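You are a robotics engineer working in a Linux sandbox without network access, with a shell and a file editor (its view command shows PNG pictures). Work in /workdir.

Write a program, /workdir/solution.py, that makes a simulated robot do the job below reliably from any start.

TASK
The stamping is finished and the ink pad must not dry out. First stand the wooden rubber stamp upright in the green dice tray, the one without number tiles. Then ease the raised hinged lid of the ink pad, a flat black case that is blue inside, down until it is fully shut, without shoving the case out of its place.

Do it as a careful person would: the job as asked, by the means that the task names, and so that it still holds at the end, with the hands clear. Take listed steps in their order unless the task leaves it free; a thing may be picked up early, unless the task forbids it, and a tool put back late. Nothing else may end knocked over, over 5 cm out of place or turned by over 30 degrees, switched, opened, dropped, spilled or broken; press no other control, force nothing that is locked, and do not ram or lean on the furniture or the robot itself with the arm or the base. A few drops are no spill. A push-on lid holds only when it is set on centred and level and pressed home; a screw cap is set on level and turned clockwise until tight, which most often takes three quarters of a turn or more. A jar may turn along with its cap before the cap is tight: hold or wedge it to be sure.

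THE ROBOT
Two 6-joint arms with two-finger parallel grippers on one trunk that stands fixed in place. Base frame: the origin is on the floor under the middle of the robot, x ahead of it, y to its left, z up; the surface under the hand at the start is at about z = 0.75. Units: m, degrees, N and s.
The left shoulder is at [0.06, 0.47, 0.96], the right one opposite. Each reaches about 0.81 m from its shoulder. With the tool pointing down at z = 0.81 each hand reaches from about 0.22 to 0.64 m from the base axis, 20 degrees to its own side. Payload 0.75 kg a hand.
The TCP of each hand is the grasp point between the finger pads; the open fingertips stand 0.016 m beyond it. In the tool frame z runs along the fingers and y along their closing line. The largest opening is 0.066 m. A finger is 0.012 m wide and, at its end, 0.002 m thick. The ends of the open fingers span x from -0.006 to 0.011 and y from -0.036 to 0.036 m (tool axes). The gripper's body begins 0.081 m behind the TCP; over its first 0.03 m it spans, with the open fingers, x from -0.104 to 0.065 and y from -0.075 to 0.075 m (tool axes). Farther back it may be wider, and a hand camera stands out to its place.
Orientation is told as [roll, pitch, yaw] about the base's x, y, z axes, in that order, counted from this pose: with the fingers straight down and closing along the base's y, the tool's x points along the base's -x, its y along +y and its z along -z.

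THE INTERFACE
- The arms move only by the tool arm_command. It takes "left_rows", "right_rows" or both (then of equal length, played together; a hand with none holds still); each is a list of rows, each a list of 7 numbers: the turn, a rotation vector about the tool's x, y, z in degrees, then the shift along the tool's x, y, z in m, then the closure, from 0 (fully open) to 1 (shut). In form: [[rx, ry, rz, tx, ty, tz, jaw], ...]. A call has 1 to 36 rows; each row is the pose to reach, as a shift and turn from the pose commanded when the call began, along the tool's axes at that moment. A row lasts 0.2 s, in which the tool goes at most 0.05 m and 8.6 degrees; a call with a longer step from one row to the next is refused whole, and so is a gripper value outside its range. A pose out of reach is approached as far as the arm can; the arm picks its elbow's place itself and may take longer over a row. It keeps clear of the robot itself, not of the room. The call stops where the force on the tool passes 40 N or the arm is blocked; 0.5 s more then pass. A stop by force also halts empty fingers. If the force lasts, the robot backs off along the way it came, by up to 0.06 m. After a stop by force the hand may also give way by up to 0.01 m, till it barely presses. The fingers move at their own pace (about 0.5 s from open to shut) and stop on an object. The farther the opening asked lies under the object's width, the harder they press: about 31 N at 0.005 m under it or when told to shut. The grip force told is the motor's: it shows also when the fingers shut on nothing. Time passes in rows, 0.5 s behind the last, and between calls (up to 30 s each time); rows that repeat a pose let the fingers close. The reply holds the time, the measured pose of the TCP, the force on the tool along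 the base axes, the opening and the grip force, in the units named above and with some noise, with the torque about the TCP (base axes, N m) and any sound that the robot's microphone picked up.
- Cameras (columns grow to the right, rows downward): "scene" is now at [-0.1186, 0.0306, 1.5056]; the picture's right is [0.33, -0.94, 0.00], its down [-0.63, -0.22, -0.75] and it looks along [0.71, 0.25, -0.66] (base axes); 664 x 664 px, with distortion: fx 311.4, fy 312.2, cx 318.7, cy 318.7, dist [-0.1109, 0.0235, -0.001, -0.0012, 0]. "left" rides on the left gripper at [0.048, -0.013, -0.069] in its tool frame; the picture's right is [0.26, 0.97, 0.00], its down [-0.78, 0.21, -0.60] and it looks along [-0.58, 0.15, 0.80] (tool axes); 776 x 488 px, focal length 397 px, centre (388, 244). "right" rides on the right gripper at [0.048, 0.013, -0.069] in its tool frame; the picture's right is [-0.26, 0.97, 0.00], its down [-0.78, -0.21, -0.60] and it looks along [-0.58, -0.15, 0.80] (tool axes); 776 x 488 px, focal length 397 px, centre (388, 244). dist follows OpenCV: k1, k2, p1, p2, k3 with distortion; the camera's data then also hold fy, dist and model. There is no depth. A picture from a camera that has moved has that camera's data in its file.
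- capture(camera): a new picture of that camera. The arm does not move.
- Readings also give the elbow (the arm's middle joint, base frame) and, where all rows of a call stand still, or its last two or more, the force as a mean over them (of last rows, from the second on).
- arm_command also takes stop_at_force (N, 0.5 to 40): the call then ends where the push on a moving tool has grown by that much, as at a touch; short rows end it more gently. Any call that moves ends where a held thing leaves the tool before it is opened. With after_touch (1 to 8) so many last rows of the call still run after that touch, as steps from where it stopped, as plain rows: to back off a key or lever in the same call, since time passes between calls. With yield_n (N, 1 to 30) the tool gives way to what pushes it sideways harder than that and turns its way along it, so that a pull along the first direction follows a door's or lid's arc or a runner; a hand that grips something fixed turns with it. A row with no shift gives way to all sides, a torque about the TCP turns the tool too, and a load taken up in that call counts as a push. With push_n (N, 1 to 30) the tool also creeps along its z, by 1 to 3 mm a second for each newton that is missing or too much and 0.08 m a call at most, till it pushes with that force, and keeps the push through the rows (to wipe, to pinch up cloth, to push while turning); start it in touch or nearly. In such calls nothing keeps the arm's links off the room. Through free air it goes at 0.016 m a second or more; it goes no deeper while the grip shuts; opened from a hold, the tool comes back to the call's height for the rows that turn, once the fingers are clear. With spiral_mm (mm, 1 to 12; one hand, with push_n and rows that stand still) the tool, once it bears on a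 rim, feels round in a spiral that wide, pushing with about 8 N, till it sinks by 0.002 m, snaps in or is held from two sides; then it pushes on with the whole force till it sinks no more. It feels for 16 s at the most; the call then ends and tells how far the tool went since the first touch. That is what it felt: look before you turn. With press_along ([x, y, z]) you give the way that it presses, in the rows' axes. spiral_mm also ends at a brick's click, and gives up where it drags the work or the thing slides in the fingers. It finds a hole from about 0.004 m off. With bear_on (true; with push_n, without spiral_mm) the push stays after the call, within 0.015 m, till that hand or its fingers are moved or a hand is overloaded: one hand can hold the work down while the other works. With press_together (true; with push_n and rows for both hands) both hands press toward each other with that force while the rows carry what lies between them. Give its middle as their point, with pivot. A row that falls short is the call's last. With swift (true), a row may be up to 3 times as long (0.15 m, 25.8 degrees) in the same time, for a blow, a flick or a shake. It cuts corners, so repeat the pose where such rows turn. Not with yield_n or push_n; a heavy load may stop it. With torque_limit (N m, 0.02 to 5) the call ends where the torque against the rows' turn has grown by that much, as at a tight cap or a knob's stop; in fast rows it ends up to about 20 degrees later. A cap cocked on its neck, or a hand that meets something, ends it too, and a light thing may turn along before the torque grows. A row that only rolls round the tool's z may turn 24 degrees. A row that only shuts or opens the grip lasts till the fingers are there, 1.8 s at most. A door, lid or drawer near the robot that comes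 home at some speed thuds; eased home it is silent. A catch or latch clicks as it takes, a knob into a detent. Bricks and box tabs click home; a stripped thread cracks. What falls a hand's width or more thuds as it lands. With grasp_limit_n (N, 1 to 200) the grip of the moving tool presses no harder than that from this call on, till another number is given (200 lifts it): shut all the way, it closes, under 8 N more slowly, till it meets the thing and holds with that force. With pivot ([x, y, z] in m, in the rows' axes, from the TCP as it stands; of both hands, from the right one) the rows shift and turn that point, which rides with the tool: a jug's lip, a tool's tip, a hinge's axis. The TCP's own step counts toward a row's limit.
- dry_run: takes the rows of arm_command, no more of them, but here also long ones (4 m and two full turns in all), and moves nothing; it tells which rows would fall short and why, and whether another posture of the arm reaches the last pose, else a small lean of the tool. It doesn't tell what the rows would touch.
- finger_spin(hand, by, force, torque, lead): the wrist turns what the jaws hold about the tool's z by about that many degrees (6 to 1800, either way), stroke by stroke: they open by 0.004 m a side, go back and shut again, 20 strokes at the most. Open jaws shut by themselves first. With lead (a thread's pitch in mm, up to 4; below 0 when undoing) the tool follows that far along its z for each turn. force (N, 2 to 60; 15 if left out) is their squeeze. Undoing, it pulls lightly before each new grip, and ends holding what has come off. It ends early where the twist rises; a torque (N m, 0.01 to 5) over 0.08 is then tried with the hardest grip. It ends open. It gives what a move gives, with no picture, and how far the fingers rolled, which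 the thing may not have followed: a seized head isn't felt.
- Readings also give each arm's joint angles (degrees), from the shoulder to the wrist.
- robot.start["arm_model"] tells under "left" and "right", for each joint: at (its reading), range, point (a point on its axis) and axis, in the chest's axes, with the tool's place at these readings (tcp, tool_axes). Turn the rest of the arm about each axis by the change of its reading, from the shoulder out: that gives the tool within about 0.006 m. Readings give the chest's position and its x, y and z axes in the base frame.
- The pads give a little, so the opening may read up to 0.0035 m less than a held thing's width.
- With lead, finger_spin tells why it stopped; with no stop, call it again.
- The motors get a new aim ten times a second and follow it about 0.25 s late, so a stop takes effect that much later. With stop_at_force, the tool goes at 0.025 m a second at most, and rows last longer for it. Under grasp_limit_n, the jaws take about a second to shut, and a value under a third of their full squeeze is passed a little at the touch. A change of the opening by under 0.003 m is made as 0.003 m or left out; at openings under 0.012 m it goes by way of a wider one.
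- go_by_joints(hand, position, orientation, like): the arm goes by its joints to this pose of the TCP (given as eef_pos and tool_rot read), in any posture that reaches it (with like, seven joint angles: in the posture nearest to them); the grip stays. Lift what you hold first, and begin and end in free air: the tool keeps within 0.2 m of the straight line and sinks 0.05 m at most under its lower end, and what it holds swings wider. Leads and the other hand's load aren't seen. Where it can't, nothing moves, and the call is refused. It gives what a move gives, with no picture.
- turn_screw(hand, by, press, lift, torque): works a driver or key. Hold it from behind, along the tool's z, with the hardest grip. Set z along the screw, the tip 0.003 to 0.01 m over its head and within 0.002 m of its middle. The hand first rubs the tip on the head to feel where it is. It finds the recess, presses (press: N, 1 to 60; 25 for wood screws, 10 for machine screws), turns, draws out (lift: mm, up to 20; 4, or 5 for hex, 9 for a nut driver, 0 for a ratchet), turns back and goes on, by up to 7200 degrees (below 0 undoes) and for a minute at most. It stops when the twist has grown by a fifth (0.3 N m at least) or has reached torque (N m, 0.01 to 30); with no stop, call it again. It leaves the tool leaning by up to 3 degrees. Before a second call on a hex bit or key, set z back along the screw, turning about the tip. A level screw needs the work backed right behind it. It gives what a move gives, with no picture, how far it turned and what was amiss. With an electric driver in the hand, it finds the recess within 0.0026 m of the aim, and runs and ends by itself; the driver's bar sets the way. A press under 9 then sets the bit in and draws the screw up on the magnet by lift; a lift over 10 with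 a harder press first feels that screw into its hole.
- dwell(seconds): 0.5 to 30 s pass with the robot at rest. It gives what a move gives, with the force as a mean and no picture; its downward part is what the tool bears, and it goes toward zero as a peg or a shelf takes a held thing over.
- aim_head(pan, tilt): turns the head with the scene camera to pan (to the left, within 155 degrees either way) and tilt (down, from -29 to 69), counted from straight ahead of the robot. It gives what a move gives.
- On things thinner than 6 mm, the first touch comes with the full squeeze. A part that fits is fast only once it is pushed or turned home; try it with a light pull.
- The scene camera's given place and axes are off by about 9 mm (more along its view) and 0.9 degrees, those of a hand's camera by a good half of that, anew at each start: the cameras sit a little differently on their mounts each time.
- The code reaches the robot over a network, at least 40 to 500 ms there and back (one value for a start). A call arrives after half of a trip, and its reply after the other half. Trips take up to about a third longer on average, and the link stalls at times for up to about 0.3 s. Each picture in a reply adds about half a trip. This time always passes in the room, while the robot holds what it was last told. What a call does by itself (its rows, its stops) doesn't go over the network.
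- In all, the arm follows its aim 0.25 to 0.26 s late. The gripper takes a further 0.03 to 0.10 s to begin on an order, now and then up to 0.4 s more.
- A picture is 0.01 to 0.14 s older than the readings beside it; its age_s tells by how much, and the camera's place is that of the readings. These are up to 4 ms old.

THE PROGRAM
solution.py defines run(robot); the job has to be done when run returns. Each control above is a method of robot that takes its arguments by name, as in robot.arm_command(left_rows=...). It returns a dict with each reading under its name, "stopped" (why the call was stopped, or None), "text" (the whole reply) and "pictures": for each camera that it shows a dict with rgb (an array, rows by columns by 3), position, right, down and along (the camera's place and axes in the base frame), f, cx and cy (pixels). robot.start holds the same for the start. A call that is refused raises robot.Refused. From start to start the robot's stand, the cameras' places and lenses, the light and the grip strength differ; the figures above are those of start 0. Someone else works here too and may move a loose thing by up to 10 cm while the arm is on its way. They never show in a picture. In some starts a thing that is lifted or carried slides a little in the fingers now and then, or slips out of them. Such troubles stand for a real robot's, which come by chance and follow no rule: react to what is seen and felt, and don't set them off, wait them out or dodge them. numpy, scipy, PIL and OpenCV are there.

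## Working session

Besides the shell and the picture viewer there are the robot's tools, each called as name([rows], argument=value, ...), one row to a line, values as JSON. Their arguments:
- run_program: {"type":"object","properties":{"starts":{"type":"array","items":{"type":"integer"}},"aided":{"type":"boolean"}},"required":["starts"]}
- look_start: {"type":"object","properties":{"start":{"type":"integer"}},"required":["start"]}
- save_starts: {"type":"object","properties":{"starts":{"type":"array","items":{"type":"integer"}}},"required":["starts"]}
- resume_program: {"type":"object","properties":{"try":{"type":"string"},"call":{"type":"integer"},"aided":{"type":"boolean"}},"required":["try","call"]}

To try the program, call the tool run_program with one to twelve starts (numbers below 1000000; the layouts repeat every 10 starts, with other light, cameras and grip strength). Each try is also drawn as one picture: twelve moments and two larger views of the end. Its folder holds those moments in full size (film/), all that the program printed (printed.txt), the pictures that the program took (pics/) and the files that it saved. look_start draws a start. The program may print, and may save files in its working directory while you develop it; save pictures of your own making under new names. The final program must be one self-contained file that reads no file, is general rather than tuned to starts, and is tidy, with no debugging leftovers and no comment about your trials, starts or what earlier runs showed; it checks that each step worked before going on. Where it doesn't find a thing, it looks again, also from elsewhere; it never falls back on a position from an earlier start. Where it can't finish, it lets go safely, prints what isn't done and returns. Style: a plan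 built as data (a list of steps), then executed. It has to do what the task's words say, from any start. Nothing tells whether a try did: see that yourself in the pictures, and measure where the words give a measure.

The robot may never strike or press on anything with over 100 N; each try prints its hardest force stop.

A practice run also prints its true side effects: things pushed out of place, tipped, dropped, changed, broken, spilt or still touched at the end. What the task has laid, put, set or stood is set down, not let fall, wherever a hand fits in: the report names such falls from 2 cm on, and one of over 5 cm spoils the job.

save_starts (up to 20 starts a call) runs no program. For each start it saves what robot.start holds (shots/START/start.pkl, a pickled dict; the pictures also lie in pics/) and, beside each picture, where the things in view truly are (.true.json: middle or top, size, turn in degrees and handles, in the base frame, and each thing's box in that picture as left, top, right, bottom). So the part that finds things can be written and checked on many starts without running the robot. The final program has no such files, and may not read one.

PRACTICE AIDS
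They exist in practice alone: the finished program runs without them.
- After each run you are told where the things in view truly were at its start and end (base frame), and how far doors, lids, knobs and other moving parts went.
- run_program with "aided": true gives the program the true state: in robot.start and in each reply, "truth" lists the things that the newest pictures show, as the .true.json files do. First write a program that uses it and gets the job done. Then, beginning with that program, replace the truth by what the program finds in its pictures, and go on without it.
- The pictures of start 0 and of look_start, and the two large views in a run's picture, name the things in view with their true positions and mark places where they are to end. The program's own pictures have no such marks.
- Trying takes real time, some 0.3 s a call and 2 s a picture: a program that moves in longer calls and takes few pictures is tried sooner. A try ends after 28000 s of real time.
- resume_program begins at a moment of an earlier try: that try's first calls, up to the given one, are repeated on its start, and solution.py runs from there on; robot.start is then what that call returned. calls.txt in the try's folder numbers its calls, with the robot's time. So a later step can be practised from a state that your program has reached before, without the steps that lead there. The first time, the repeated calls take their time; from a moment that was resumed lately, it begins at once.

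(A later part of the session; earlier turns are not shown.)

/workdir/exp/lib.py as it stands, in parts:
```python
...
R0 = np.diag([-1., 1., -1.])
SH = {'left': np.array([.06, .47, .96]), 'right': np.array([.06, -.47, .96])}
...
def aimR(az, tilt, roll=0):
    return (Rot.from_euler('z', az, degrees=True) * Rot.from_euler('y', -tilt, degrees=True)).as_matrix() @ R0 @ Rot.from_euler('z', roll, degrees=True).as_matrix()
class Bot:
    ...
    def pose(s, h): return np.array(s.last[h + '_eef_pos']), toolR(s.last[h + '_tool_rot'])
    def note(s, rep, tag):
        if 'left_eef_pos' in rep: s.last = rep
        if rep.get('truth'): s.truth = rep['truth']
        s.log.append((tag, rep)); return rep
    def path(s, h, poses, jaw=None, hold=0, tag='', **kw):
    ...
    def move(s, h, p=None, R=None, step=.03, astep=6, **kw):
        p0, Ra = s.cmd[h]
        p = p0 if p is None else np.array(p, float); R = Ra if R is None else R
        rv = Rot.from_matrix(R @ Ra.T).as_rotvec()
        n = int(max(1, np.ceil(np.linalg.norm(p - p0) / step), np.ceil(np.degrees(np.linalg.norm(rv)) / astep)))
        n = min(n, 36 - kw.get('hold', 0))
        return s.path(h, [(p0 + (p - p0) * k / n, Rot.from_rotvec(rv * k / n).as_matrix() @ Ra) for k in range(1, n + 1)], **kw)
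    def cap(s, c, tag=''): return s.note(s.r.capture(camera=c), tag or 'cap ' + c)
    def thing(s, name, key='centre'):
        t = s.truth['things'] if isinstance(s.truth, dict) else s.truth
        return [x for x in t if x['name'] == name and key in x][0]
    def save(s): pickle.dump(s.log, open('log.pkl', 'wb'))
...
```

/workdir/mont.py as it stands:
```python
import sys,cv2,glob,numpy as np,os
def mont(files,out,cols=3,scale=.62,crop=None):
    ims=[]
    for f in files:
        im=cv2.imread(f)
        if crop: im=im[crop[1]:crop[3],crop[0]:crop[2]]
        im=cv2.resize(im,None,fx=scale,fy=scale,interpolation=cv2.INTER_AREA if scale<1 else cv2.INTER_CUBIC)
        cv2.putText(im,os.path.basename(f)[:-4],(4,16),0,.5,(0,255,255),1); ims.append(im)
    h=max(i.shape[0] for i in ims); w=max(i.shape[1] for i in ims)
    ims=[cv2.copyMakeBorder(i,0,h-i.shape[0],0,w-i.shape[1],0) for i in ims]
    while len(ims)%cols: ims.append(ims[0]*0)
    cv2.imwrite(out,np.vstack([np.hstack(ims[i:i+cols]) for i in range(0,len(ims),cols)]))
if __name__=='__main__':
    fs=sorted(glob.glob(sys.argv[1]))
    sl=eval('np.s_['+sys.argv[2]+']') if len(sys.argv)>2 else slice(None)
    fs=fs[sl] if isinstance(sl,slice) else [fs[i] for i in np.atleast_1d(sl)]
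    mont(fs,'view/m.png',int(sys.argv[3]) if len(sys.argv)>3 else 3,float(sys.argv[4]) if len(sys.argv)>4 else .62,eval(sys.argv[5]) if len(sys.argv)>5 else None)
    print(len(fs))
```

View /workdir/view/m.png

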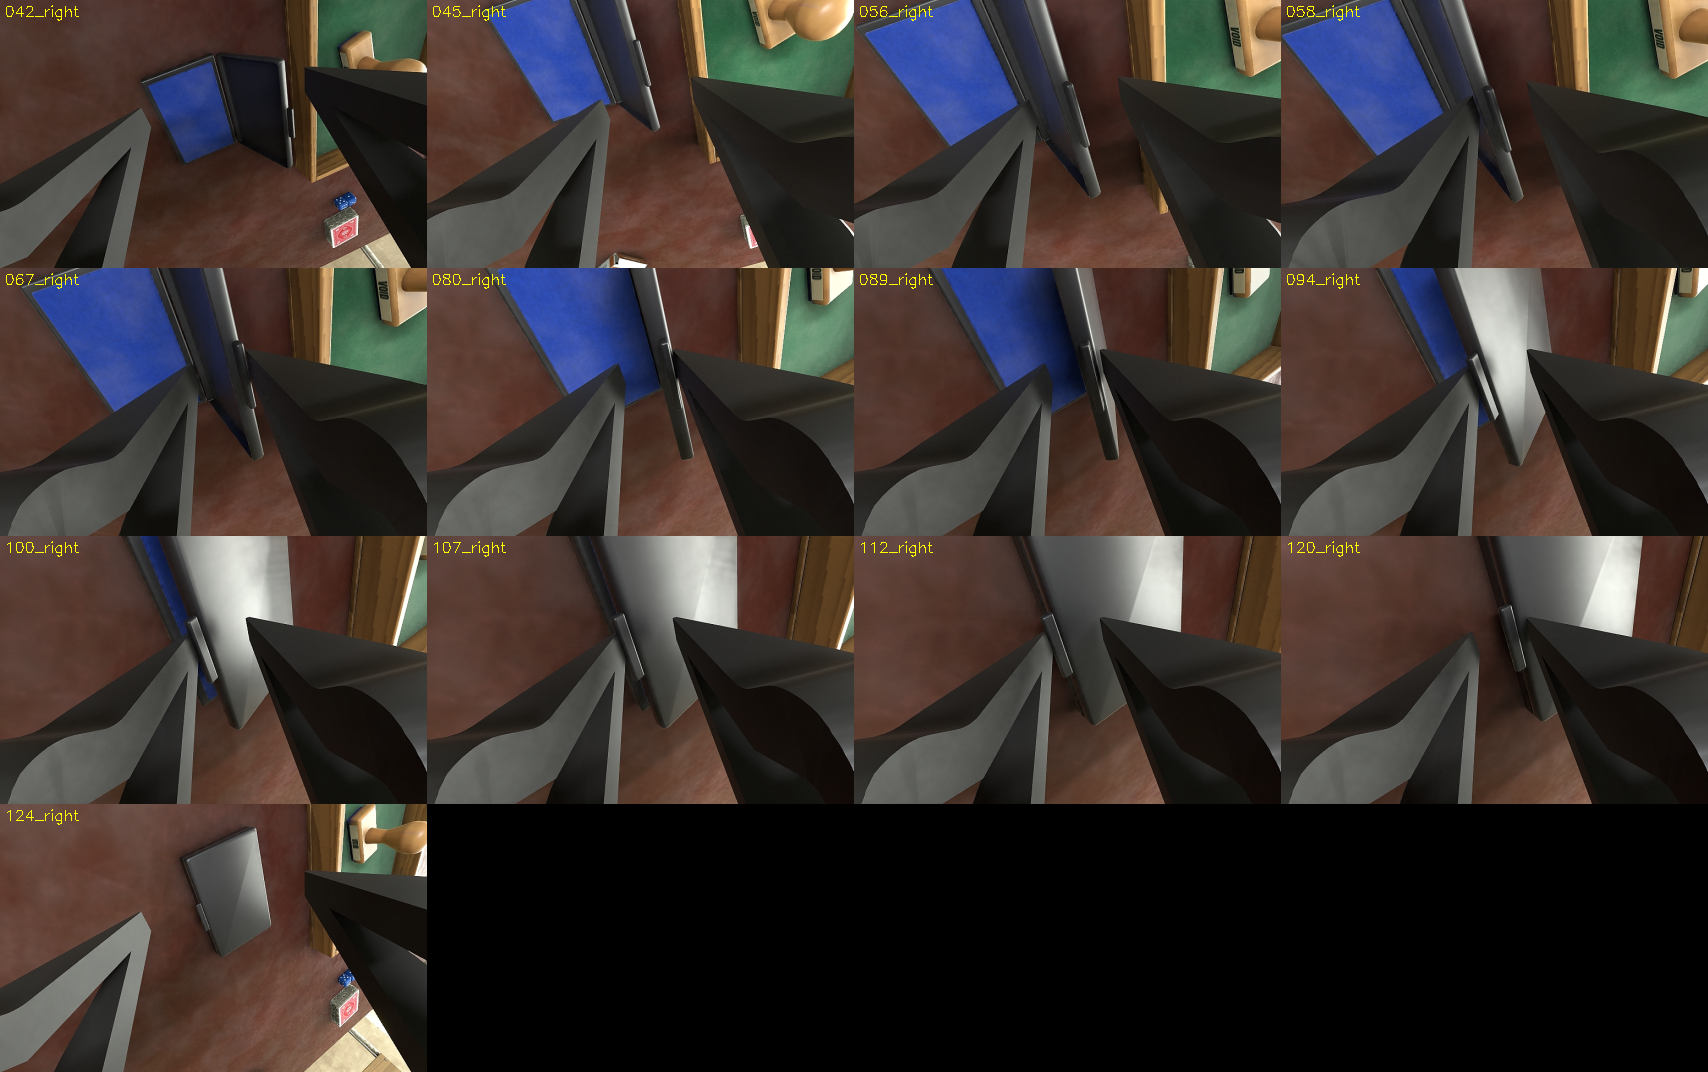

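```bash
cd /workdir; grep -n capture runs/004_start3/calls.txt | tail -7; cat > exp/e4.py <<'E'
def run(robot):
    b = Bot(robot); h = 'right'
    piv = np.array([.37, -.0535, .759])
    def Rphi(phi): return Rot.from_euler('x', 90 - phi, degrees=True).as_matrix() @ R0
    def P(u, w): return piv + [0, -u, w]
    def pol(a, r): return P(r * np.cos(np.radians(a)), r * np.sin(np.radians(a)))
    g = .022; R = b.cmd[h][1]
    def front(th):
        return pol(th + 3, .078) + np.interp(th, [0, 15, 40], [.005, .008, .013]) * R[:, 2]
    p0 = b.cmd[h][0]
    def say(rep): print('    lid', b.thing('ink pad lid')['now'], b.thing('ink pad')['centre'][:2], rep.get('heard', ''))
    ths = [20, 16, 12, 9, 6, 3, 0, -3]
    for a, c in zip(ths, ths[1:]):
        say(b.path(h, [(p0 + front(t) - front(20), R) for t in np.linspace(a, c, 21)[1:]], jaw=1 - g / .066, tag=f'th{c}'))
    say(b.move(h, b.cmd[h][0] + [0, -.008, 0], step=.0003, tag='out'))
    b.cap(h)
E
cat exp/lib.py exp/e4.py > solution.py
```

```text
79:79 85.3 s capture
84:84 89.9 s capture
90:90 95.8 s capture
94:94 99.3 s capture
101:101 106.3 s capture
104:104 110.7 s capture
105:105 110.7 s capture
```

resume_program(try="004_start3", call=83, aided=true)

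```text
start 3: the program ran to its end; ended at 128 s after 9 calls; force stops 0; side effects: ink pad lid is still touched; picture: runs/005_start3/film.png
truly, at the start (base frame, m): rubber stamp middle [0.37, -0.09, 0.801], turned 0.0 degrees; dice tray top [0.4, 0.12, 0.756], turned -2.0 degrees; ink pad lid middle [0.37, -0.036, 0.792], turned to 111.3 degrees (shut 0.0, open 150.0); ink pad middle [0.37, -0.09, 0.756], turned 0.0 degrees; dice tray middle [0.4, 0.12, 0.769], turned 0.0 degrees; blue die middle [0.662, 0.108, 0.759], turned -86.0 degrees; blue die middle [0.661, 0.127, 0.759], turned -83.0 degrees; dice tower middle [0.38, -0.56, 0.865], turned -90.0 degrees; pen cap middle [0.651, 0.224, 0.756], turned 77.0 degrees; card box right tab middle [0.724, -0.156, 0.76], turned to 80.0 degrees (shut 90.0, open 95.0); folded card leaf middle [0.651, 0.253, 0.764], turned to 0.6 degrees (shut -50.0, open 120.0); card box tongue middle [0.744, -0.136, 0.769], turned to -7.0 degrees (shut 0.0, open 95.0)
truly, at the end (base frame, m): rubber stamp middle [0.379, 0.102, 0.795], turned 17.0 degrees; dice tray top [0.4, 0.12, 0.756], turned -2.0 degrees; ink pad lid middle [0.37, -0.091, 0.764], turned to -0.0 degrees (shut 0.0, open 150.0); ink pad middle [0.37, -0.09, 0.756], turned 0.0 degrees; dice tray middle [0.4, 0.12, 0.769], turned 0.0 degrees; card box tongue middle [0.744, -0.136, 0.769], turned to -7.0 degrees (shut 0.0, open 95.0); blue die middle [0.662, 0.108, 0.759], turned -86.0 degrees; blue die middle [0.661, 0.127, 0.759], turned -83.0 degrees; card box middle [0.774, -0.177, 0.76], turned -144.0 degrees; dice tower middle [0.38, -0.56, 0.865], turned -90.0 degrees
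truly, parts that move: ink pad lid turns from 0 (shut) to 150 (open) degrees: 111.3 at the start, -0 to 111.3 on the way, -0 at the end; card box right tab turns from 90 (shut) to 95 (open) degrees: 80 at the start, 80 to 80 on the way, 80 at the end; folded card leaf turns from -50 (shut) to 120 (open) degrees: 0.6 at the start, 0.6 to 0.6 on the way, 0.6 at the end; card box tongue turns from 0 (shut) to 95 (open) degrees: -7 at the start, -7 to -7 on the way, -7 at the end
th16 t 94.5 cmd [ 0.3695 -0.1232  0.7954] err mm [1.2 0.  0.6] rot [ 0.1 -0.1 -0. ] F [0.9, 0.1, 6.0] w 0.022 stop None []
    lid 15.8 [0.37, -0.09] 
th12 t 99.0 cmd [ 0.3695 -0.1252  0.7909] err mm [1.2 0.3 0.1] rot [ 0.1 -0.  -0. ] F [2.2, 2.1, 5.1] w 0.022 stop None []
    lid 12.0 [0.37, -0.09] 
th9 t 103.5 cmd [ 0.3695 -0.1265  0.7875] err mm [0.7 0.6 0.2] rot [ 0.1 -0.  -0.1] F [1.1, -0.1, 5.1] w 0.022 stop None []
    lid 8.8 [0.37, -0.09] 
th6 t 108.1 cmd [ 0.3695 -0.1275  0.784 ] err mm [0.4 0.  0.2] rot [ 0.1 -0.  -0. ] F [0.6, 0.0, 4.9] w 0.022 stop None []
    lid 4.6 [0.37, -0.089] 
th3 t 112.7 cmd [ 0.3695 -0.1283  0.7804] err mm [-0.2 -0.1 -0.8] rot [0. 0. 0.] F [-3.7, -2.8, 5.1] w 0.022 stop None []
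    lid 0.6 [0.37, -0.089] 
th0 t 117.2 cmd [ 0.3695 -0.1289  0.7769] err mm [-0.6 -0.2 -1.7] rot [ 0.   0.1 -0. ] F [-2.0, -0.4, 6.4] w 0.022 stop None []
    lid -0.0 [0.37, -0.089] 
th-3 t 121.8 cmd [ 0.3695 -0.129   0.7728] err mm [-0.4 -0.1 -0. ] rot [ 0.1 -0.  -0. ] F [0.0, -1.1, 7.0] w 0.022 stop None []
    lid -0.0 [0.37, -0.089] 
out t 127.7 cmd [ 0.3695 -0.137   0.7728] err mm [ 0.6  5.2 -0.7] rot [ 0.4  0.1 -0.2] F [8.4, 11.3, 1.4] w 0.0232 stop None []
    lid -0.0 [0.37, -0.09]
```

```bash
cd /workdir
cat > exp/e5.py <<'E'
def run(robot):
    b = Bot(robot); h = 'right'
    seen = {}
    def watch(tag):
        for n in ('rubber stamp', 'dice tray', 'ink pad'):
            try: t = b.thing(n)
            except IndexError: continue
            v = (t['centre'], t['yaw'], t['tilt'])
            if n not in seen or np.abs(np.subtract(v[0], seen[n][0])).max() > .002 or abs(v[2] - seen[n][2]) > 1: print('  #', tag, n, v)
            seen[n] = v
    import io, contextlib
    def mv(*a, **k):
        with contextlib.redirect_stdout(io.StringIO()): r = b.move(*a, **k)
        watch(k.get('tag'))
        if r['stopped'] or r.get('heard'): print('  !', k.get('tag'), r['stopped'], r.get('heard'), r[h + '_gripper_width'])
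        return r
    def knob(): return np.array(b.thing('rubber stamp')['handles'][0])
    watch('start')
    mv('left', [.30, .42, 1.05], tag='park')
    b.note(robot.aim_head(pan=0, tilt=55), 'head'); b.cap('scene', 'survey'); watch('survey')
    def az(p): return np.degrees(np.arctan2(*(p - SH[h])[1::-1]))
    st = knob(); R = aimR(az(st), 0)
    mv(h, st + .10 * R[:, 0] + [0, 0, .14], R, tag='look', hold=2); b.cap(h, 'look')
    for d in (.09, .04):
        st = knob(); R = aimR(az(st), 35)
        mv(h, st - d * (R[:, 2] * .82 - R[:, 0] * .3) + [0, 0, .01], R, tag=f'pre{d}', step=.012, hold=2); b.cap(h, f'pre{d}')
    st = knob()
    mv(h, st, R, step=.003, tag='at', hold=2)
    st = knob()
    mv(h, b.cmd[h][0] + st - b.pose(h)[0], R, step=.001, tag='fix', hold=2); b.cap(h, 'at')
    r = mv(h, jaw=1, hold=4, tag='grip'); print('grip', r[h + '_gripper_width'], r[h + '_gripper_force'])
    b.cap(h, 'grip')
    def held(tag):
        p, Rm = b.pose(h); print('  ', tag, 'knob in tool', np.round(Rm.T @ (knob() - p) * 1e3), 'w', b.last[h + '_gripper_width'], 'tilt', b.thing('rubber stamp')['tilt'])
    held('grip')
    mv(h, b.cmd[h][0] + [0, 0, .10], step=.008, tag='lift'); b.cap(h, 'lift'); held('lift')
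    tray = np.array(b.thing('dice tray', 'top')['top'])
    goal = tray + [-.02, -.02, .061]
    mv(h, goal + [0, 0, .105], aimR(az(goal), 35), step=.012, tag='carry'); b.cap(h, 'carry'); held('carry')
    mv(h, goal + [0, 0, .02], step=.006, tag='down'); b.cap(h, 'down'); held('down')
    mv(h, goal + [0, 0, -.012], step=.001, tag='touch', stop_at_force=4); b.cap(h, 'touch'); held('touch')
    mv(h, jaw=0, hold=3, tag='open')
    R = b.cmd[h][1]
    mv(h, b.cmd[h][0] - .04 * R[:, 2] + [0, 0, .03], step=.005, tag='back'); b.cap(h, 'back')
    R = aimR(az(goal), 5)
    mv(h, goal + .13 * R[:, 0] + [0, 0, .14], R, tag='check', hold=2); b.cap(h, 'check')
    piv = np.array(b.thing('ink pad lid')['pivot'])
    R = Rot.from_euler('x', 10, degrees=True).as_matrix() @ R0
    mv(h, piv + [-.06, -.03, .12], R, tag='lidlook', hold=2); b.cap(h, 'lidlook'); b.cap('scene', 'end')
    mv(h, piv + [0, .02, .11], R, tag='lidabove', hold=2); b.cap(h, 'lidabove')
    b.save()
E
cat exp/lib.py exp/e5.py > solution.py
```

```text
(no output)
```

run_program(starts=[0,1,2,4,5,6], aided=true)

```text
start 0: the program ran to its end; ended at 45 s after 32 calls; force stops 0; side effects: none; picture: runs/006_start0/film.png
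truly, at the start (base frame, m): rubber stamp middle [0.37, -0.04, 0.801], turned 0.0 degrees; dice tray top [0.4, 0.17, 0.756], turned -2.0 degrees; ink pad lid middle [0.37, 0.014, 0.792], turned to 111.3 degrees (shut 0.0, open 150.0); dice tray middle [0.4, 0.17, 0.769], turned 0.0 degrees; ink pad middle [0.37, -0.04, 0.756], turned 0.0 degrees; blue die middle [0.662, 0.158, 0.759], turned -85.0 degrees; blue die middle [0.661, 0.177, 0.759], turned -82.0 degrees; pen cap middle [0.65, 0.274, 0.756], turned 77.0 degrees; folded card leaf middle [0.651, 0.303, 0.764], turned to 0.6 degrees (shut -50.0, open 120.0); dice tower middle [0.38, -0.51, 0.865], turned -90.0 degrees; folded card middle [0.658, 0.301, 0.75], turned -104.0 degrees; black sketch pen middle [0.659, 0.331, 0.755], turned 77.0 degrees
truly, at the end (base frame, m): rubber stamp middle [0.376, 0.15, 0.795], turned 6.0 degrees; dice tray top [0.4, 0.17, 0.756], turned -2.0 degrees; ink pad lid middle [0.37, 0.014, 0.792], turned to 111.4 degrees (shut 0.0, open 150.0); ink pad middle [0.37, -0.04, 0.756], turned 0.0 degrees; dice tray middle [0.4, 0.17, 0.769], turned 0.0 degrees; blue die middle [0.662, 0.158, 0.759], turned -85.0 degrees; blue die middle [0.661, 0.177, 0.759], turned -82.0 degrees; card box right tab middle [0.724, -0.106, 0.76], turned to 80.0 degrees (shut 90.0, open 95.0); pen cap middle [0.65, 0.274, 0.756], turned 77.0 degrees; card box tongue middle [0.744, -0.086, 0.769], turned to -7.0 degrees (shut 0.0, open 95.0); card box flap middle [0.743, -0.085, 0.758], turned to 37.0 degrees (shut 0.0, open 90.0); folded card leaf middle [0.651, 0.303, 0.764], turned to 0.6 degrees (shut -50.0, open 120.0); folded card middle [0.658, 0.301, 0.75], turned -104.0 degrees; playing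 card middle [0.757, 0.166, 0.771], turned -83.0 degrees; playing card middle [0.756, 0.166, 0.77], turned -83.0 degrees; playing card middle [0.756, 0.166, 0.769], turned -83.0 degrees
truly, parts that move: ink pad lid turns from 0 (shut) to 150 (open) degrees: 111.3 at the start, 111.3 to 111.4 on the way, 111.4 at the end; folded card leaf turns from -50 (shut) to 120 (open) degrees: 0.6 at the start, 0.6 to 0.6 on the way, 0.6 at the end; card box right tab turns from 90 (shut) to 95 (open) degrees: 80 at the start, 80 to 80 on the way, 80 at the end; card box tongue turns from 0 (shut) to 95 (open) degrees: -7 at the start, -7 to -7 on the way, -7 at the end; card box flap turns from 0 (shut) to 90 (open) degrees: 37 at the start, 37 to 37 on the way, 37 at the end
  # start rubber stamp ([0.37, -0.04, 0.801], 0.0, 0)
  # start dice tray ([0.4, 0.17, 0.769], 0.0, 0)
  # start ink pad ([0.37, -0.04, 0.756], 0.0, 0)
  # grip rubber stamp ([0.364, -0.035, 0.801], -1.0, 0)
grip 0.0274 31.1
   grip knob in tool [1. 8. 0.] w 0.0274 tilt 0
  # lift rubber stamp ([0.363, -0.04, 0.881], -2.0, 2)
   lift knob in tool [ 1.  5. -1.] w 0.0274 tilt 2
  # carry rubber stamp ([0.377, 0.15, 0.899], 6.0, 1)
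   carry knob in tool [ 1.  5. -0.] w 0.0274 tilt 1
  # down rubber stamp ([0.377, 0.152, 0.82], 6.0, 0)
   down knob in tool [ 1.  7. -0.] w 0.0274 tilt 1
  # touch rubber stamp ([0.376, 0.151, 0.817], 6.0, 1)
  ! touch stopped in row 2 (right hand): the force on the tool changed by as much as was asked; the commanded pose now lies on the row's line, as far along as the tool got None 0.0274
   touch knob in tool [ 1.  6. -0.] w 0.0274 tilt 1
  # open rubber stamp ([0.376, 0.15, 0.795], 6.0, 0)

start 1: the program ran to its end; ended at 50 s after 32 calls; force stops 0; side effects: none; picture: runs/006_start1/film.png
truly, at the start (base frame, m): rubber stamp middle [0.32, -0.09, 0.801], turned 0.0 degrees; dice tray top [0.35, 0.12, 0.756], turned -2.0 degrees; ink pad lid middle [0.32, -0.036, 0.792], turned to 111.3 degrees (shut 0.0, open 150.0); dice tray middle [0.35, 0.12, 0.769], turned 0.0 degrees; dice tower middle [0.33, -0.56, 0.865], turned -90.0 degrees; ink pad middle [0.32, -0.09, 0.756], turned 0.0 degrees; blue die middle [0.611, 0.127, 0.759], turned -82.0 degrees; blue die middle [0.612, 0.108, 0.759], turned -85.0 degrees; pen cap middle [0.6, 0.224, 0.756], turned 77.0 degrees; card box tongue middle [0.694, -0.136, 0.769], turned to -7.0 degrees (shut 0.0, open 95.0); folded card leaf middle [0.601, 0.253, 0.764], turned to 0.6 degrees (shut -50.0, open 120.0); card box middle [0.724, -0.177, 0.76], turned -144.0 degrees; folded card middle [0.608, 0.251, 0.75], turned -104.0 degrees; black sketch pen middle [0.609, 0.281, 0.755], turned 77.0 degrees; dice cage middle [0.71, -0.644, 0.901], turned to 0.0 degrees (shut 0.0, open 180.0)
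truly, at the end (base frame, m): rubber stamp middle [0.323, 0.107, 0.795], turned 10.0 degrees; dice tray top [0.35, 0.12, 0.756], turned -2.0 degrees; ink pad lid middle [0.32, -0.036, 0.792], turned to 111.4 degrees (shut 0.0, open 150.0); ink pad middle [0.32, -0.09, 0.756], turned 0.0 degrees; dice tray middle [0.35, 0.12, 0.769], turned 0.0 degrees; blue die middle [0.612, 0.108, 0.759], turned -85.0 degrees; blue die middle [0.611, 0.127, 0.759], turned -82.0 degrees; pen cap middle [0.6, 0.224, 0.756], turned 77.0 degrees; card box tongue middle [0.694, -0.136, 0.769], turned to -7.0 degrees (shut 0.0, open 95.0); folded card leaf middle [0.601, 0.253, 0.764], turned to 0.6 degrees (shut -50.0, open 120.0); folded card middle [0.608, 0.251, 0.75], turned -104.0 degrees; playing card middle [0.707, 0.116, 0.771], turned -83.0 degrees; playing card middle [0.706, 0.116, 0.77], turned -83.0 degrees; playing card middle [0.706, 0.116, 0.769], turned -83.0 degrees; playing card middle [0.707, 0.116, 0.771], turned -83.0 degrees; playing card middle [0.706, 0.116, 0.769], turned -83.0 degrees
truly, parts that move: ink pad lid turns from 0 (shut) to 150 (open) degrees: 111.3 at the start, 111.3 to 111.4 on the way, 111.4 at the end; card box tongue turns from 0 (shut) to 95 (open) degrees: -7 at the start, -7 to -7 on the way, -7 at the end; folded card leaf turns from -50 (shut) to 120 (open) degrees: 0.6 at the start, 0.6 to 0.6 on the way, 0.6 at the end; dice cage turns from 0 (shut) to 180 (open) degrees: 0 at the start, 0 to 0 on the way, 0 at the end; card box right tab turns from 90 (shut) to 95 (open) degrees: 80 at the start, 80 to 80 on the way, 80 at the end; card box flap turns from 0 (shut) to 90 (open) degrees: 37 at the start, 37 to 37 on the way, 37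 at the end
  # start rubber stamp ([0.32, -0.09, 0.801], 0.0, 0)
  # start dice tray ([0.35, 0.12, 0.769], 0.0, 0)
  # start ink pad ([0.32, -0.09, 0.756], 0.0, 0)
  # grip rubber stamp ([0.314, -0.086, 0.801], 0.0, 0)
grip 0.0295 31.4
   grip knob in tool [ 2.  8. -1.] w 0.0295 tilt 0
  # lift rubber stamp ([0.312, -0.088, 0.883], 0.0, 2)
   lift knob in tool [ 3.  7. -0.] w 0.0296 tilt 2
  # carry rubber stamp ([0.324, 0.099, 0.9], 10.0, 4)
   carry knob in tool [-0.  8. -2.] w 0.0291 tilt 4
  # down rubber stamp ([0.324, 0.104, 0.82], 10.0, 5)
   down knob in tool [-0.  8. -2.] w 0.0291 tilt 5
  # touch rubber stamp ([0.324, 0.104, 0.797], 10.0, 5)
  ! touch stopped in row 24 (right hand): the force on the tool changed by as much as was asked; the commanded pose now lies on the row's line, as far along as the tool got None 0.0291
   touch knob in tool [-0.  8. -2.] w 0.0291 tilt 5
  # open rubber stamp ([0.323, 0.107, 0.795], 10.0, 0)

start 2: the program ran to its end; ended at 49 s after 32 calls; force stops 0; side effects: none; picture: runs/006_start2/film.png
truly, at the start (base frame, m): rubber stamp middle [0.37, -0.14, 0.801], turned 0.0 degrees; dice tray top [0.4, 0.07, 0.756], turned -2.0 degrees; ink pad lid middle [0.37, -0.086, 0.792], turned to 111.3 degrees (shut 0.0, open 150.0); ink pad middle [0.37, -0.14, 0.756], turned 0.0 degrees; dice tray middle [0.4, 0.07, 0.769], turned 0.0 degrees; dice tower middle [0.38, -0.61, 0.865], turned -90.0 degrees
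truly, at the end (base frame, m): rubber stamp middle [0.375, 0.053, 0.795], turned 9.0 degrees; dice tray top [0.4, 0.07, 0.756], turned -2.0 degrees; ink pad lid middle [0.37, -0.086, 0.792], turned to 111.4 degrees (shut 0.0, open 150.0); ink pad middle [0.37, -0.14, 0.756], turned 0.0 degrees; dice tray middle [0.4, 0.07, 0.769], turned 0.0 degrees; blue die middle [0.662, 0.058, 0.759], turned -86.0 degrees; blue die middle [0.661, 0.077, 0.759], turned -83.0 degrees; pen cap middle [0.65, 0.174, 0.756], turned 77.0 degrees; card box tongue middle [0.744, -0.186, 0.769], turned to -7.0 degrees (shut 0.0, open 95.0); card box flap middle [0.743, -0.185, 0.758], turned to 37.0 degrees (shut 0.0, open 90.0); folded card leaf middle [0.651, 0.203, 0.764], turned to 0.6 degrees (shut -50.0, open 120.0); playing card middle [0.757, 0.066, 0.771], turned -83.0 degrees; playing card middle [0.756, 0.066, 0.77], turned -83.0 degrees; playing card middle [0.756, 0.066, 0.769], turned -83.0 degrees; playing card middle [0.757, 0.066, 0.771], turned -83.0 degrees; playing card middle [0.756, 0.066, 0.769], turned -83.0 degrees
truly, parts that move: ink pad lid turns from 0 (shut) to 150 (open) degrees: 111.3 at the start, 111.3 to 111.4 on the way, 111.4 at the end; card box tongue turns from 0 (shut) to 95 (open) degrees: -7 at the start, -7 to -7 on the way, -7 at the end; card box flap turns from 0 (shut) to 90 (open) degrees: 37 at the start, 37 to 37 on the way, 37 at the end; card box right tab turns from 90 (shut) to 95 (open) degrees: 80 at the start, 80 to 80 on the way, 80 at the end; folded card leaf turns from -50 (shut) to 120 (open) degrees: 0.6 at the start, 0.6 to 0.6 on the way, 0.6 at the end
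  # start rubber stamp ([0.37, -0.14, 0.801], 0.0, 0)
  # start dice tray ([0.4, 0.07, 0.769], 0.0, 0)
  # start ink pad ([0.37, -0.14, 0.756], 0.0, 0)
  # grip rubber stamp ([0.365, -0.134, 0.801], -2.0, 0)
grip 0.0266 33.0
   grip knob in tool [-0.  9. -0.] w 0.0266 tilt 0
  # lift rubber stamp ([0.364, -0.139, 0.885], -2.0, 2)
   lift knob in tool [ 0.  6. -2.] w 0.0266 tilt 2
  # carry rubber stamp ([0.376, 0.048, 0.902], 8.0, 1)
   carry knob in tool [-1.  6. -2.] w 0.0266 tilt 1
  # down rubber stamp ([0.375, 0.054, 0.821], 9.0, 1)
   down knob in tool [-1.  8. -2.] w 0.0266 tilt 1
  # touch rubber stamp ([0.375, 0.053, 0.815], 9.0, 1)
  ! touch stopped in row 6 (right hand): the force on the tool changed by as much as was asked; the commanded pose now lies on the row's line, as far along as the tool got None 0.0266
   touch knob in tool [ 0.  8. -2.] w 0.0266 tilt 1
  # open rubber stamp ([0.375, 0.053, 0.795], 9.0, 0)

start 4: the program ran to its end; ended at 59 s after 32 calls; force stops 0; side effects: none; picture: runs/006_start4/film.png
truly, at the start (base frame, m): rubber stamp middle [0.37, -0.04, 0.801], turned 0.0 degrees; dice tray top [0.4, 0.17, 0.756], turned -2.0 degrees; ink pad lid middle [0.37, 0.014, 0.792], turned to 111.3 degrees (shut 0.0, open 150.0); ink pad middle [0.37, -0.04, 0.756], turned 0.0 degrees; dice tray middle [0.4, 0.17, 0.769], turned 0.0 degrees; dice tower middle [0.38, -0.51, 0.865], turned -90.0 degrees; blue die middle [0.661, 0.177, 0.759], turned -83.0 degrees; blue die middle [0.662, 0.158, 0.759], turned -86.0 degrees
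truly, at the end (base frame, m): rubber stamp middle [0.379, 0.15, 0.795], turned 7.0 degrees; dice tray top [0.4, 0.17, 0.756], turned -2.0 degrees; ink pad lid middle [0.37, 0.014, 0.792], turned to 111.4 degrees (shut 0.0, open 150.0); ink pad middle [0.37, -0.04, 0.756], turned 0.0 degrees; dice tray middle [0.4, 0.17, 0.769], turned 0.0 degrees; blue die middle [0.662, 0.158, 0.759], turned -86.0 degrees; blue die middle [0.661, 0.177, 0.759], turned -83.0 degrees; card box right tab middle [0.724, -0.106, 0.76], turned to 80.0 degrees (shut 90.0, open 95.0); pen cap middle [0.651, 0.274, 0.756], turned 77.0 degrees; card box tongue middle [0.744, -0.086, 0.769], turned to -7.0 degrees (shut 0.0, open 95.0); card box flap middle [0.743, -0.085, 0.758], turned to 37.0 degrees (shut 0.0, open 90.0); folded card leaf middle [0.651, 0.303, 0.764], turned to 0.6 degrees (shut -50.0, open 120.0); playing card middle [0.757, 0.166, 0.771], turned -83.0 degrees; playing card middle [0.756, 0.166, 0.77], turned -83.0 degrees; playing card middle [0.756, 0.166, 0.769], turned -83.0 degrees; playing card middle [0.757, 0.166, 0.771], turned -83.0 degrees
truly, parts that move: ink pad lid turns from 0 (shut) to 150 (open) degrees: 111.3 at the start, 111.3 to 111.4 on the way, 111.4 at the end; card box tongue turns from 0 (shut) to 95 (open) degrees: -7 at the start, -7 to -7 on the way, -7 at the end; card box right tab turns from 90 (shut) to 95 (open) degrees: 80 at the start, 80 to 80 on the way, 80 at the end; card box flap turns from 0 (shut) to 90 (open) degrees: 37 at the start, 37 to 37 on the way, 37 at the end; folded card leaf turns from -50 (shut) to 120 (open) degrees: 0.6 at the start, 0.6 to 0.6 on the way, 0.6 at the end
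  # start rubber stamp ([0.37, -0.04, 0.801], 0.0, 0)
  # start dice tray ([0.4, 0.17, 0.769], 0.0, 0)
  # start ink pad ([0.37, -0.04, 0.756], 0.0, 0)
  # grip rubber stamp ([0.365, -0.036, 0.801], 0.0, 0)
grip 0.0269 29.9
   grip knob in tool [3. 6. 1.] w 0.0269 tilt 0
  # lift rubber stamp ([0.366, -0.041, 0.88], -1.0, 2)
   lift knob in tool [2. 4. 0.] w 0.0269 tilt 2
  # carry rubber stamp ([0.379, 0.147, 0.898], 6.0, 1)
   carry knob in tool [2. 2. 1.] w 0.0269 tilt 1
  # down rubber stamp ([0.379, 0.151, 0.819], 7.0, 0)
   down knob in tool [2. 3. 1.] w 0.0269 tilt 0
  ! touch stopped in row 2 (right hand): the force on the tool changed by as much as was asked; the commanded pose now lies on the row's line, as far along as the tool got None 0.0269
   touch knob in tool [2. 3. 1.] w 0.0269 tilt 1
  # open rubber stamp ([0.379, 0.15, 0.795], 7.0, 0)

start 5: the program ran to its end; ended at 57 s after 32 calls; force stops 0; side effects: none; picture: runs/006_start5/film.png
truly, at the start (base frame, m): rubber stamp middle [0.32, -0.09, 0.801], turned 0.0 degrees; dice tray top [0.35, 0.12, 0.756], turned -2.0 degrees; ink pad lid middle [0.32, -0.036, 0.792], turned to 111.3 degrees (shut 0.0, open 150.0); dice tray middle [0.35, 0.12, 0.769], turned 0.0 degrees; ink pad middle [0.32, -0.09, 0.756], turned 0.0 degrees; dice tower middle [0.33, -0.56, 0.865], turned -90.0 degrees; blue die middle [0.611, 0.127, 0.759], turned -82.0 degrees; blue die middle [0.612, 0.108, 0.759], turned -85.0 degrees; pen cap middle [0.6, 0.224, 0.756], turned 77.0 degrees; folded card leaf middle [0.601, 0.253, 0.764], turned to 0.6 degrees (shut -50.0, open 120.0); card box right tab middle [0.674, -0.156, 0.76], turned to 80.0 degrees (shut 90.0, open 95.0); folded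 card middle [0.608, 0.251, 0.75], turned -104.0 degrees; card box tongue middle [0.694, -0.136, 0.769], turned to -7.0 degrees (shut 0.0, open 95.0); black sketch pen middle [0.609, 0.281, 0.755], turned 77.0 degrees; card box flap middle [0.693, -0.135, 0.758], turned to 37.0 degrees (shut 0.0, open 90.0)
truly, at the end (base frame, m): rubber stamp middle [0.319, 0.098, 0.795], turned 8.0 degrees; dice tray top [0.35, 0.12, 0.756], turned -2.0 degrees; ink pad lid middle [0.32, -0.036, 0.792], turned to 111.3 degrees (shut 0.0, open 150.0); ink pad middle [0.32, -0.09, 0.756], turned 0.0 degrees; dice tray middle [0.35, 0.12, 0.769], turned 0.0 degrees; blue die middle [0.612, 0.108, 0.759], turned -85.0 degrees; blue die middle [0.611, 0.127, 0.759], turned -82.0 degrees; pen cap middle [0.6, 0.224, 0.756], turned 77.0 degrees; card box tongue middle [0.694, -0.136, 0.769], turned to -7.0 degrees (shut 0.0, open 95.0); folded card leaf middle [0.601, 0.253, 0.764], turned to 0.6 degrees (shut -50.0, open 120.0); folded card middle [0.608, 0.251, 0.75], turned -104.0 degrees; playing card middle [0.707, 0.116, 0.771], turned -83.0 degrees; playing card middle [0.706, 0.116, 0.77], turned -83.0 degrees; playing card middle [0.706, 0.116, 0.769], turned -83.0 degrees; playing card middle [0.707, 0.116, 0.771], turned -83.0 degrees; playing card middle [0.706, 0.117, 0.768], turned -83.0 degrees
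truly, parts that move: ink pad lid turns from 0 (shut) to 150 (open) degrees: 111.3 at the start, 111.3 to 111.3 on the way, 111.3 at the end; folded card leaf turns from -50 (shut) to 120 (open) degrees: 0.6 at the start, 0.6 to 0.6 on the way, 0.6 at the end; card box right tab turns from 90 (shut) to 95 (open) degrees: 80 at the start, 80 to 80 on the way, 80 at the end; card box tongue turns from 0 (shut) to 95 (open) degrees: -7 at the start, -7 to -7 on the way, -7 at the end; card box flap turns from 0 (shut) to 90 (open) degrees: 37 at the start, 37 to 37 on the way, 37 at the end
  # start rubber stamp ([0.32, -0.09, 0.801], 0.0, 0)
  # start dice tray ([0.35, 0.12, 0.769], 0.0, 0)
  # start ink pad ([0.32, -0.09, 0.756], 0.0, 0)
grip 0.0296 32.8
   grip knob in tool [-0.  2.  0.] w 0.0296 tilt 0
  # lift rubber stamp ([0.317, -0.091, 0.884], -1.0, 1)
   lift knob in tool [ 0.  4. -0.] w 0.0296 tilt 1
  # carry rubber stamp ([0.326, 0.1, 0.902], 13.0, 4)
   carry knob in tool [-2.  5. -2.] w 0.0285 tilt 4
  # down rubber stamp ([0.329, 0.103, 0.822], 12.0, 4)
   down knob in tool [-1.  3. -2.] w 0.0285 tilt 4
  # touch rubber stamp ([0.328, 0.103, 0.814], 12.0, 4)
  ! touch stopped in row 9 (right hand): the force on the tool changed by as much as was asked; the commanded pose now lies on the row's line, as far along as the tool got None 0.0285
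   touch knob in tool [-1.  3. -2.] w 0.0285 tilt 4
  # open rubber stamp ([0.319, 0.098, 0.795], 8.0, 0)

start 6: the program ran to its end; ended at 47 s after 32 calls; force stops 0; side effects: none; picture: runs/006_start6/film.png
truly, at the start (base frame, m): rubber stamp middle [0.37, -0.14, 0.801], turned 0.0 degrees; dice tray top [0.4, 0.07, 0.756], turned -2.0 degrees; ink pad lid middle [0.37, -0.086, 0.792], turned to 111.3 degrees (shut 0.0, open 150.0); dice tray middle [0.4, 0.07, 0.769], turned 0.0 degrees; ink pad middle [0.37, -0.14, 0.756], turned 0.0 degrees; dice tower middle [0.38, -0.61, 0.865], turned -90.0 degrees; blue die middle [0.662, 0.058, 0.759], turned -86.0 degrees; blue die middle [0.661, 0.077, 0.759], turned -83.0 degrees; pen cap middle [0.65, 0.174, 0.756], turned 77.0 degrees; folded card leaf middle [0.651, 0.203, 0.764], turned to 0.6 degrees (shut -50.0, open 120.0); card box right tab middle [0.724, -0.206, 0.76], turned to 80.0 degrees (shut 90.0, open 95.0); folded card middle [0.658, 0.201, 0.75], turned -104.0 degrees
truly, at the end (base frame, m): rubber stamp middle [0.386, 0.058, 0.795], turned 8.0 degrees; dice tray top [0.4, 0.07, 0.756], turned -2.0 degrees; ink pad lid middle [0.37, -0.086, 0.792], turned to 111.3 degrees (shut 0.0, open 150.0); ink pad middle [0.37, -0.14, 0.756], turned 0.0 degrees; dice tray middle [0.4, 0.07, 0.769], turned 0.0 degrees; blue die middle [0.662, 0.058, 0.759], turned -86.0 degrees; blue die middle [0.661, 0.077, 0.759], turned -83.0 degrees; pen cap middle [0.65, 0.174, 0.756], turned 77.0 degrees; folded card leaf middle [0.651, 0.203, 0.764], turned to 0.6 degrees (shut -50.0, open 120.0); folded card middle [0.658, 0.201, 0.75], turned -104.0 degrees; playing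 card middle [0.757, 0.066, 0.771], turned -83.0 degrees; playing card middle [0.756, 0.066, 0.77], turned -83.0 degrees; playing card middle [0.756, 0.066, 0.769], turned -83.0 degrees; playing card middle [0.757, 0.066, 0.771], turned -83.0 degrees; playing card middle [0.756, 0.066, 0.768], turned -83.0 degrees; playing card middle [0.756, 0.067, 0.768], turned -83.0 degrees
truly, parts that move: ink pad lid turns from 0 (shut) to 150 (open) degrees: 111.3 at the start, 111.3 to 111.3 on the way, 111.3 at the end; folded card leaf turns from -50 (shut) to 120 (open) degrees: 0.6 at the start, 0.6 to 0.6 on the way, 0.6 at the end; card box right tab turns from 90 (shut) to 95 (open) degrees: 80 at the start, 80 to 80 on the way, 80 at the end; card box tongue turns from 0 (shut) to 95 (open) degrees: -7 at the start, -7 to -7 on the way, -7 at the end; card box flap turns from 0 (shut) to 90 (open) degrees: 37 at the start, 37 to 37 on the way, 37 at the end
  # start rubber stamp ([0.37, -0.14, 0.801], 0.0, 0)
  # start dice tray ([0.4, 0.07, 0.769], 0.0, 0)
  # start ink pad ([0.37, -0.14, 0.756], 0.0, 0)
  # grip rubber stamp ([0.374, -0.145, 0.802], -4.0, 3)
grip 0.0284 26.9
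   grip knob in tool [ 3. -6. -1.] w 0.0284 tilt 3
  # lift rubber stamp ([0.369, -0.146, 0.884], -3.0, 2)
   lift knob in tool [ 2. -4. -1.] w 0.0284 tilt 2
  # carry rubber stamp ([0.38, 0.044, 0.899], 9.0, 3)
   carry knob in tool [ 2. -2. -1.] w 0.0284 tilt 3
  # down rubber stamp ([0.384, 0.047, 0.82], 9.0, 4)
   down knob in tool [ 2. -5. -1.] w 0.0284 tilt 4
  # touch rubber stamp ([0.385, 0.047, 0.804], 9.0, 4)
  ! touch stopped in row 18 (right hand): the force on the tool changed by as much as was asked; the commanded pose now lies on the row's line, as far along as the tool got None 0.0284
   touch knob in tool [ 2. -5. -1.] w 0.0284 tilt 4
  # open rubber stamp ([0.386, 0.058, 0.795], 8.0, 0)
```

```bash
cd /workdir
python3 -c "
import cv2,numpy as np
ims=[cv2.imread(f'shots/{s}/pics/000_right.png') for s in range(12)]
ims=[cv2.resize((255*(i/255.)**.6).astype('uint8'),None,fx=.55,fy=.55,interpolation=cv2.INTER_AREA) for i in ims]
cv2.imwrite('view/m.png',np.vstack([np.hstack(ims[i:i+4]) for i in range(0,12,4)]))
"
```

```text
(no output)
```

View /workdir/view/m.png

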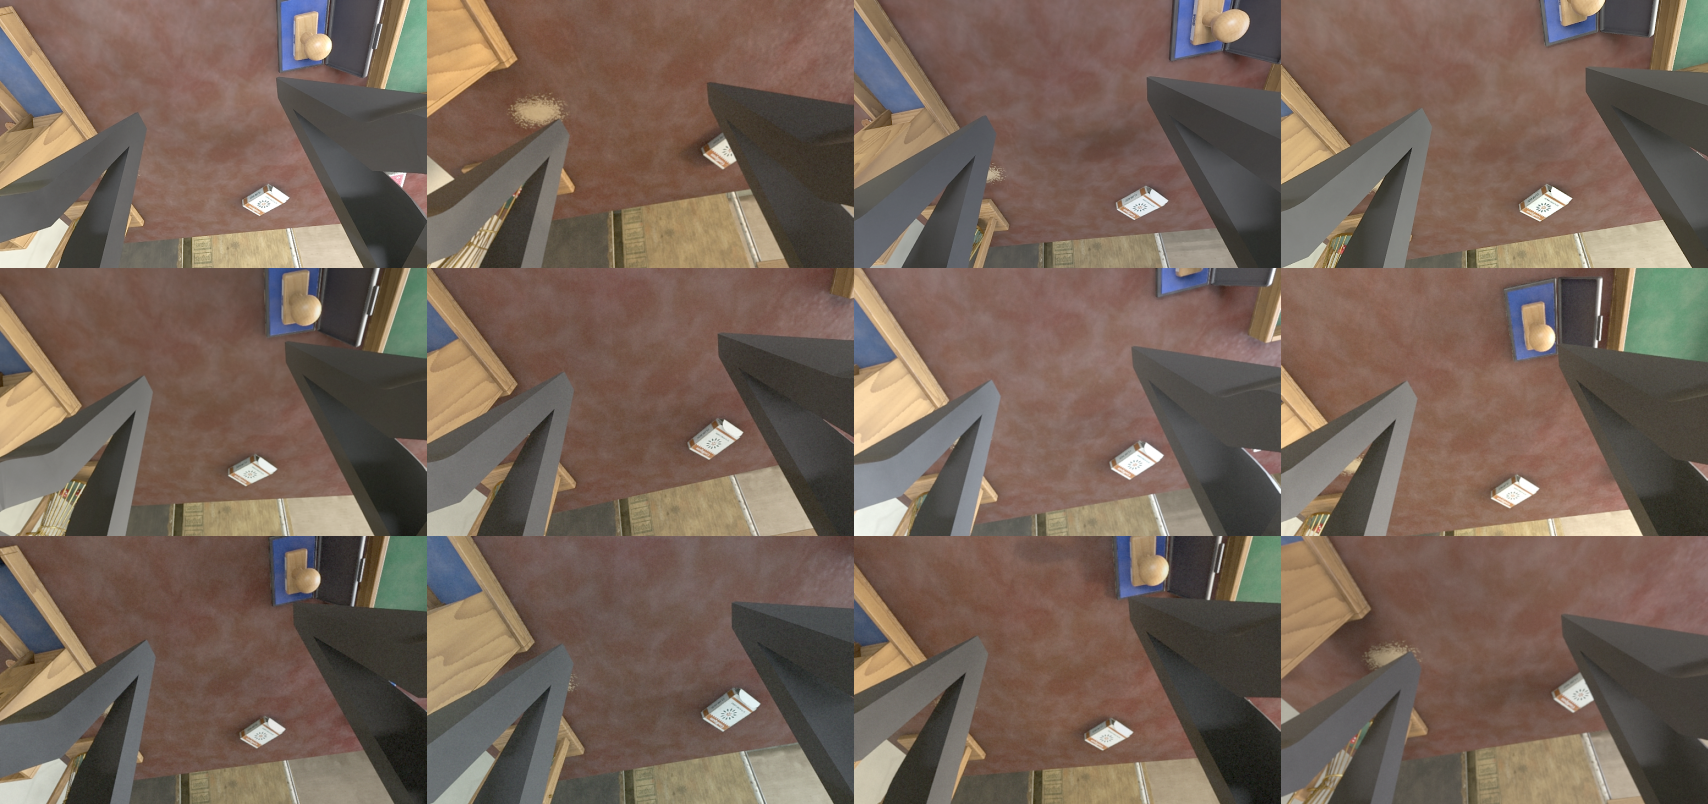

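```bash
cd /workdir; python3 -c "
import cv2,numpy as np,pickle
im=cv2.imread('shots/6/pics/000_right.png'); im=(255*(im/255.)**.6).astype('uint8')
def grid(im,x0,y0,x1,y1,s):
    c=cv2.resize(im[y0:y1,x0:x1],None,fx=s,fy=s,interpolation=cv2.INTER_CUBIC)
    for x in range((x0//20+1)*20,x1,20): cv2.line(c,(int((x-x0+.5)*s),0),(int((x-x0+.5)*s),8),(0,255,255)); cv2.putText(c,str(x),(int((x-x0)*s)-10,20),0,.35,(0,255,255))
    for y in range((y0//20+1)*20,y1,20): cv2.line(c,(0,int((y-y0+.5)*s)),(8,int((y-y0+.5)*s)),(0,255,255)); cv2.putText(c,str(y),(10,int((y-y0)*s)+5),0,.35,(0,255,255))
    return c
cv2.imwrite('view/m.png',np.hstack([grid(im,100,170,320,400,3),grid(im,470,110,690,340,3)]))
"
```

```text
(no output)
```

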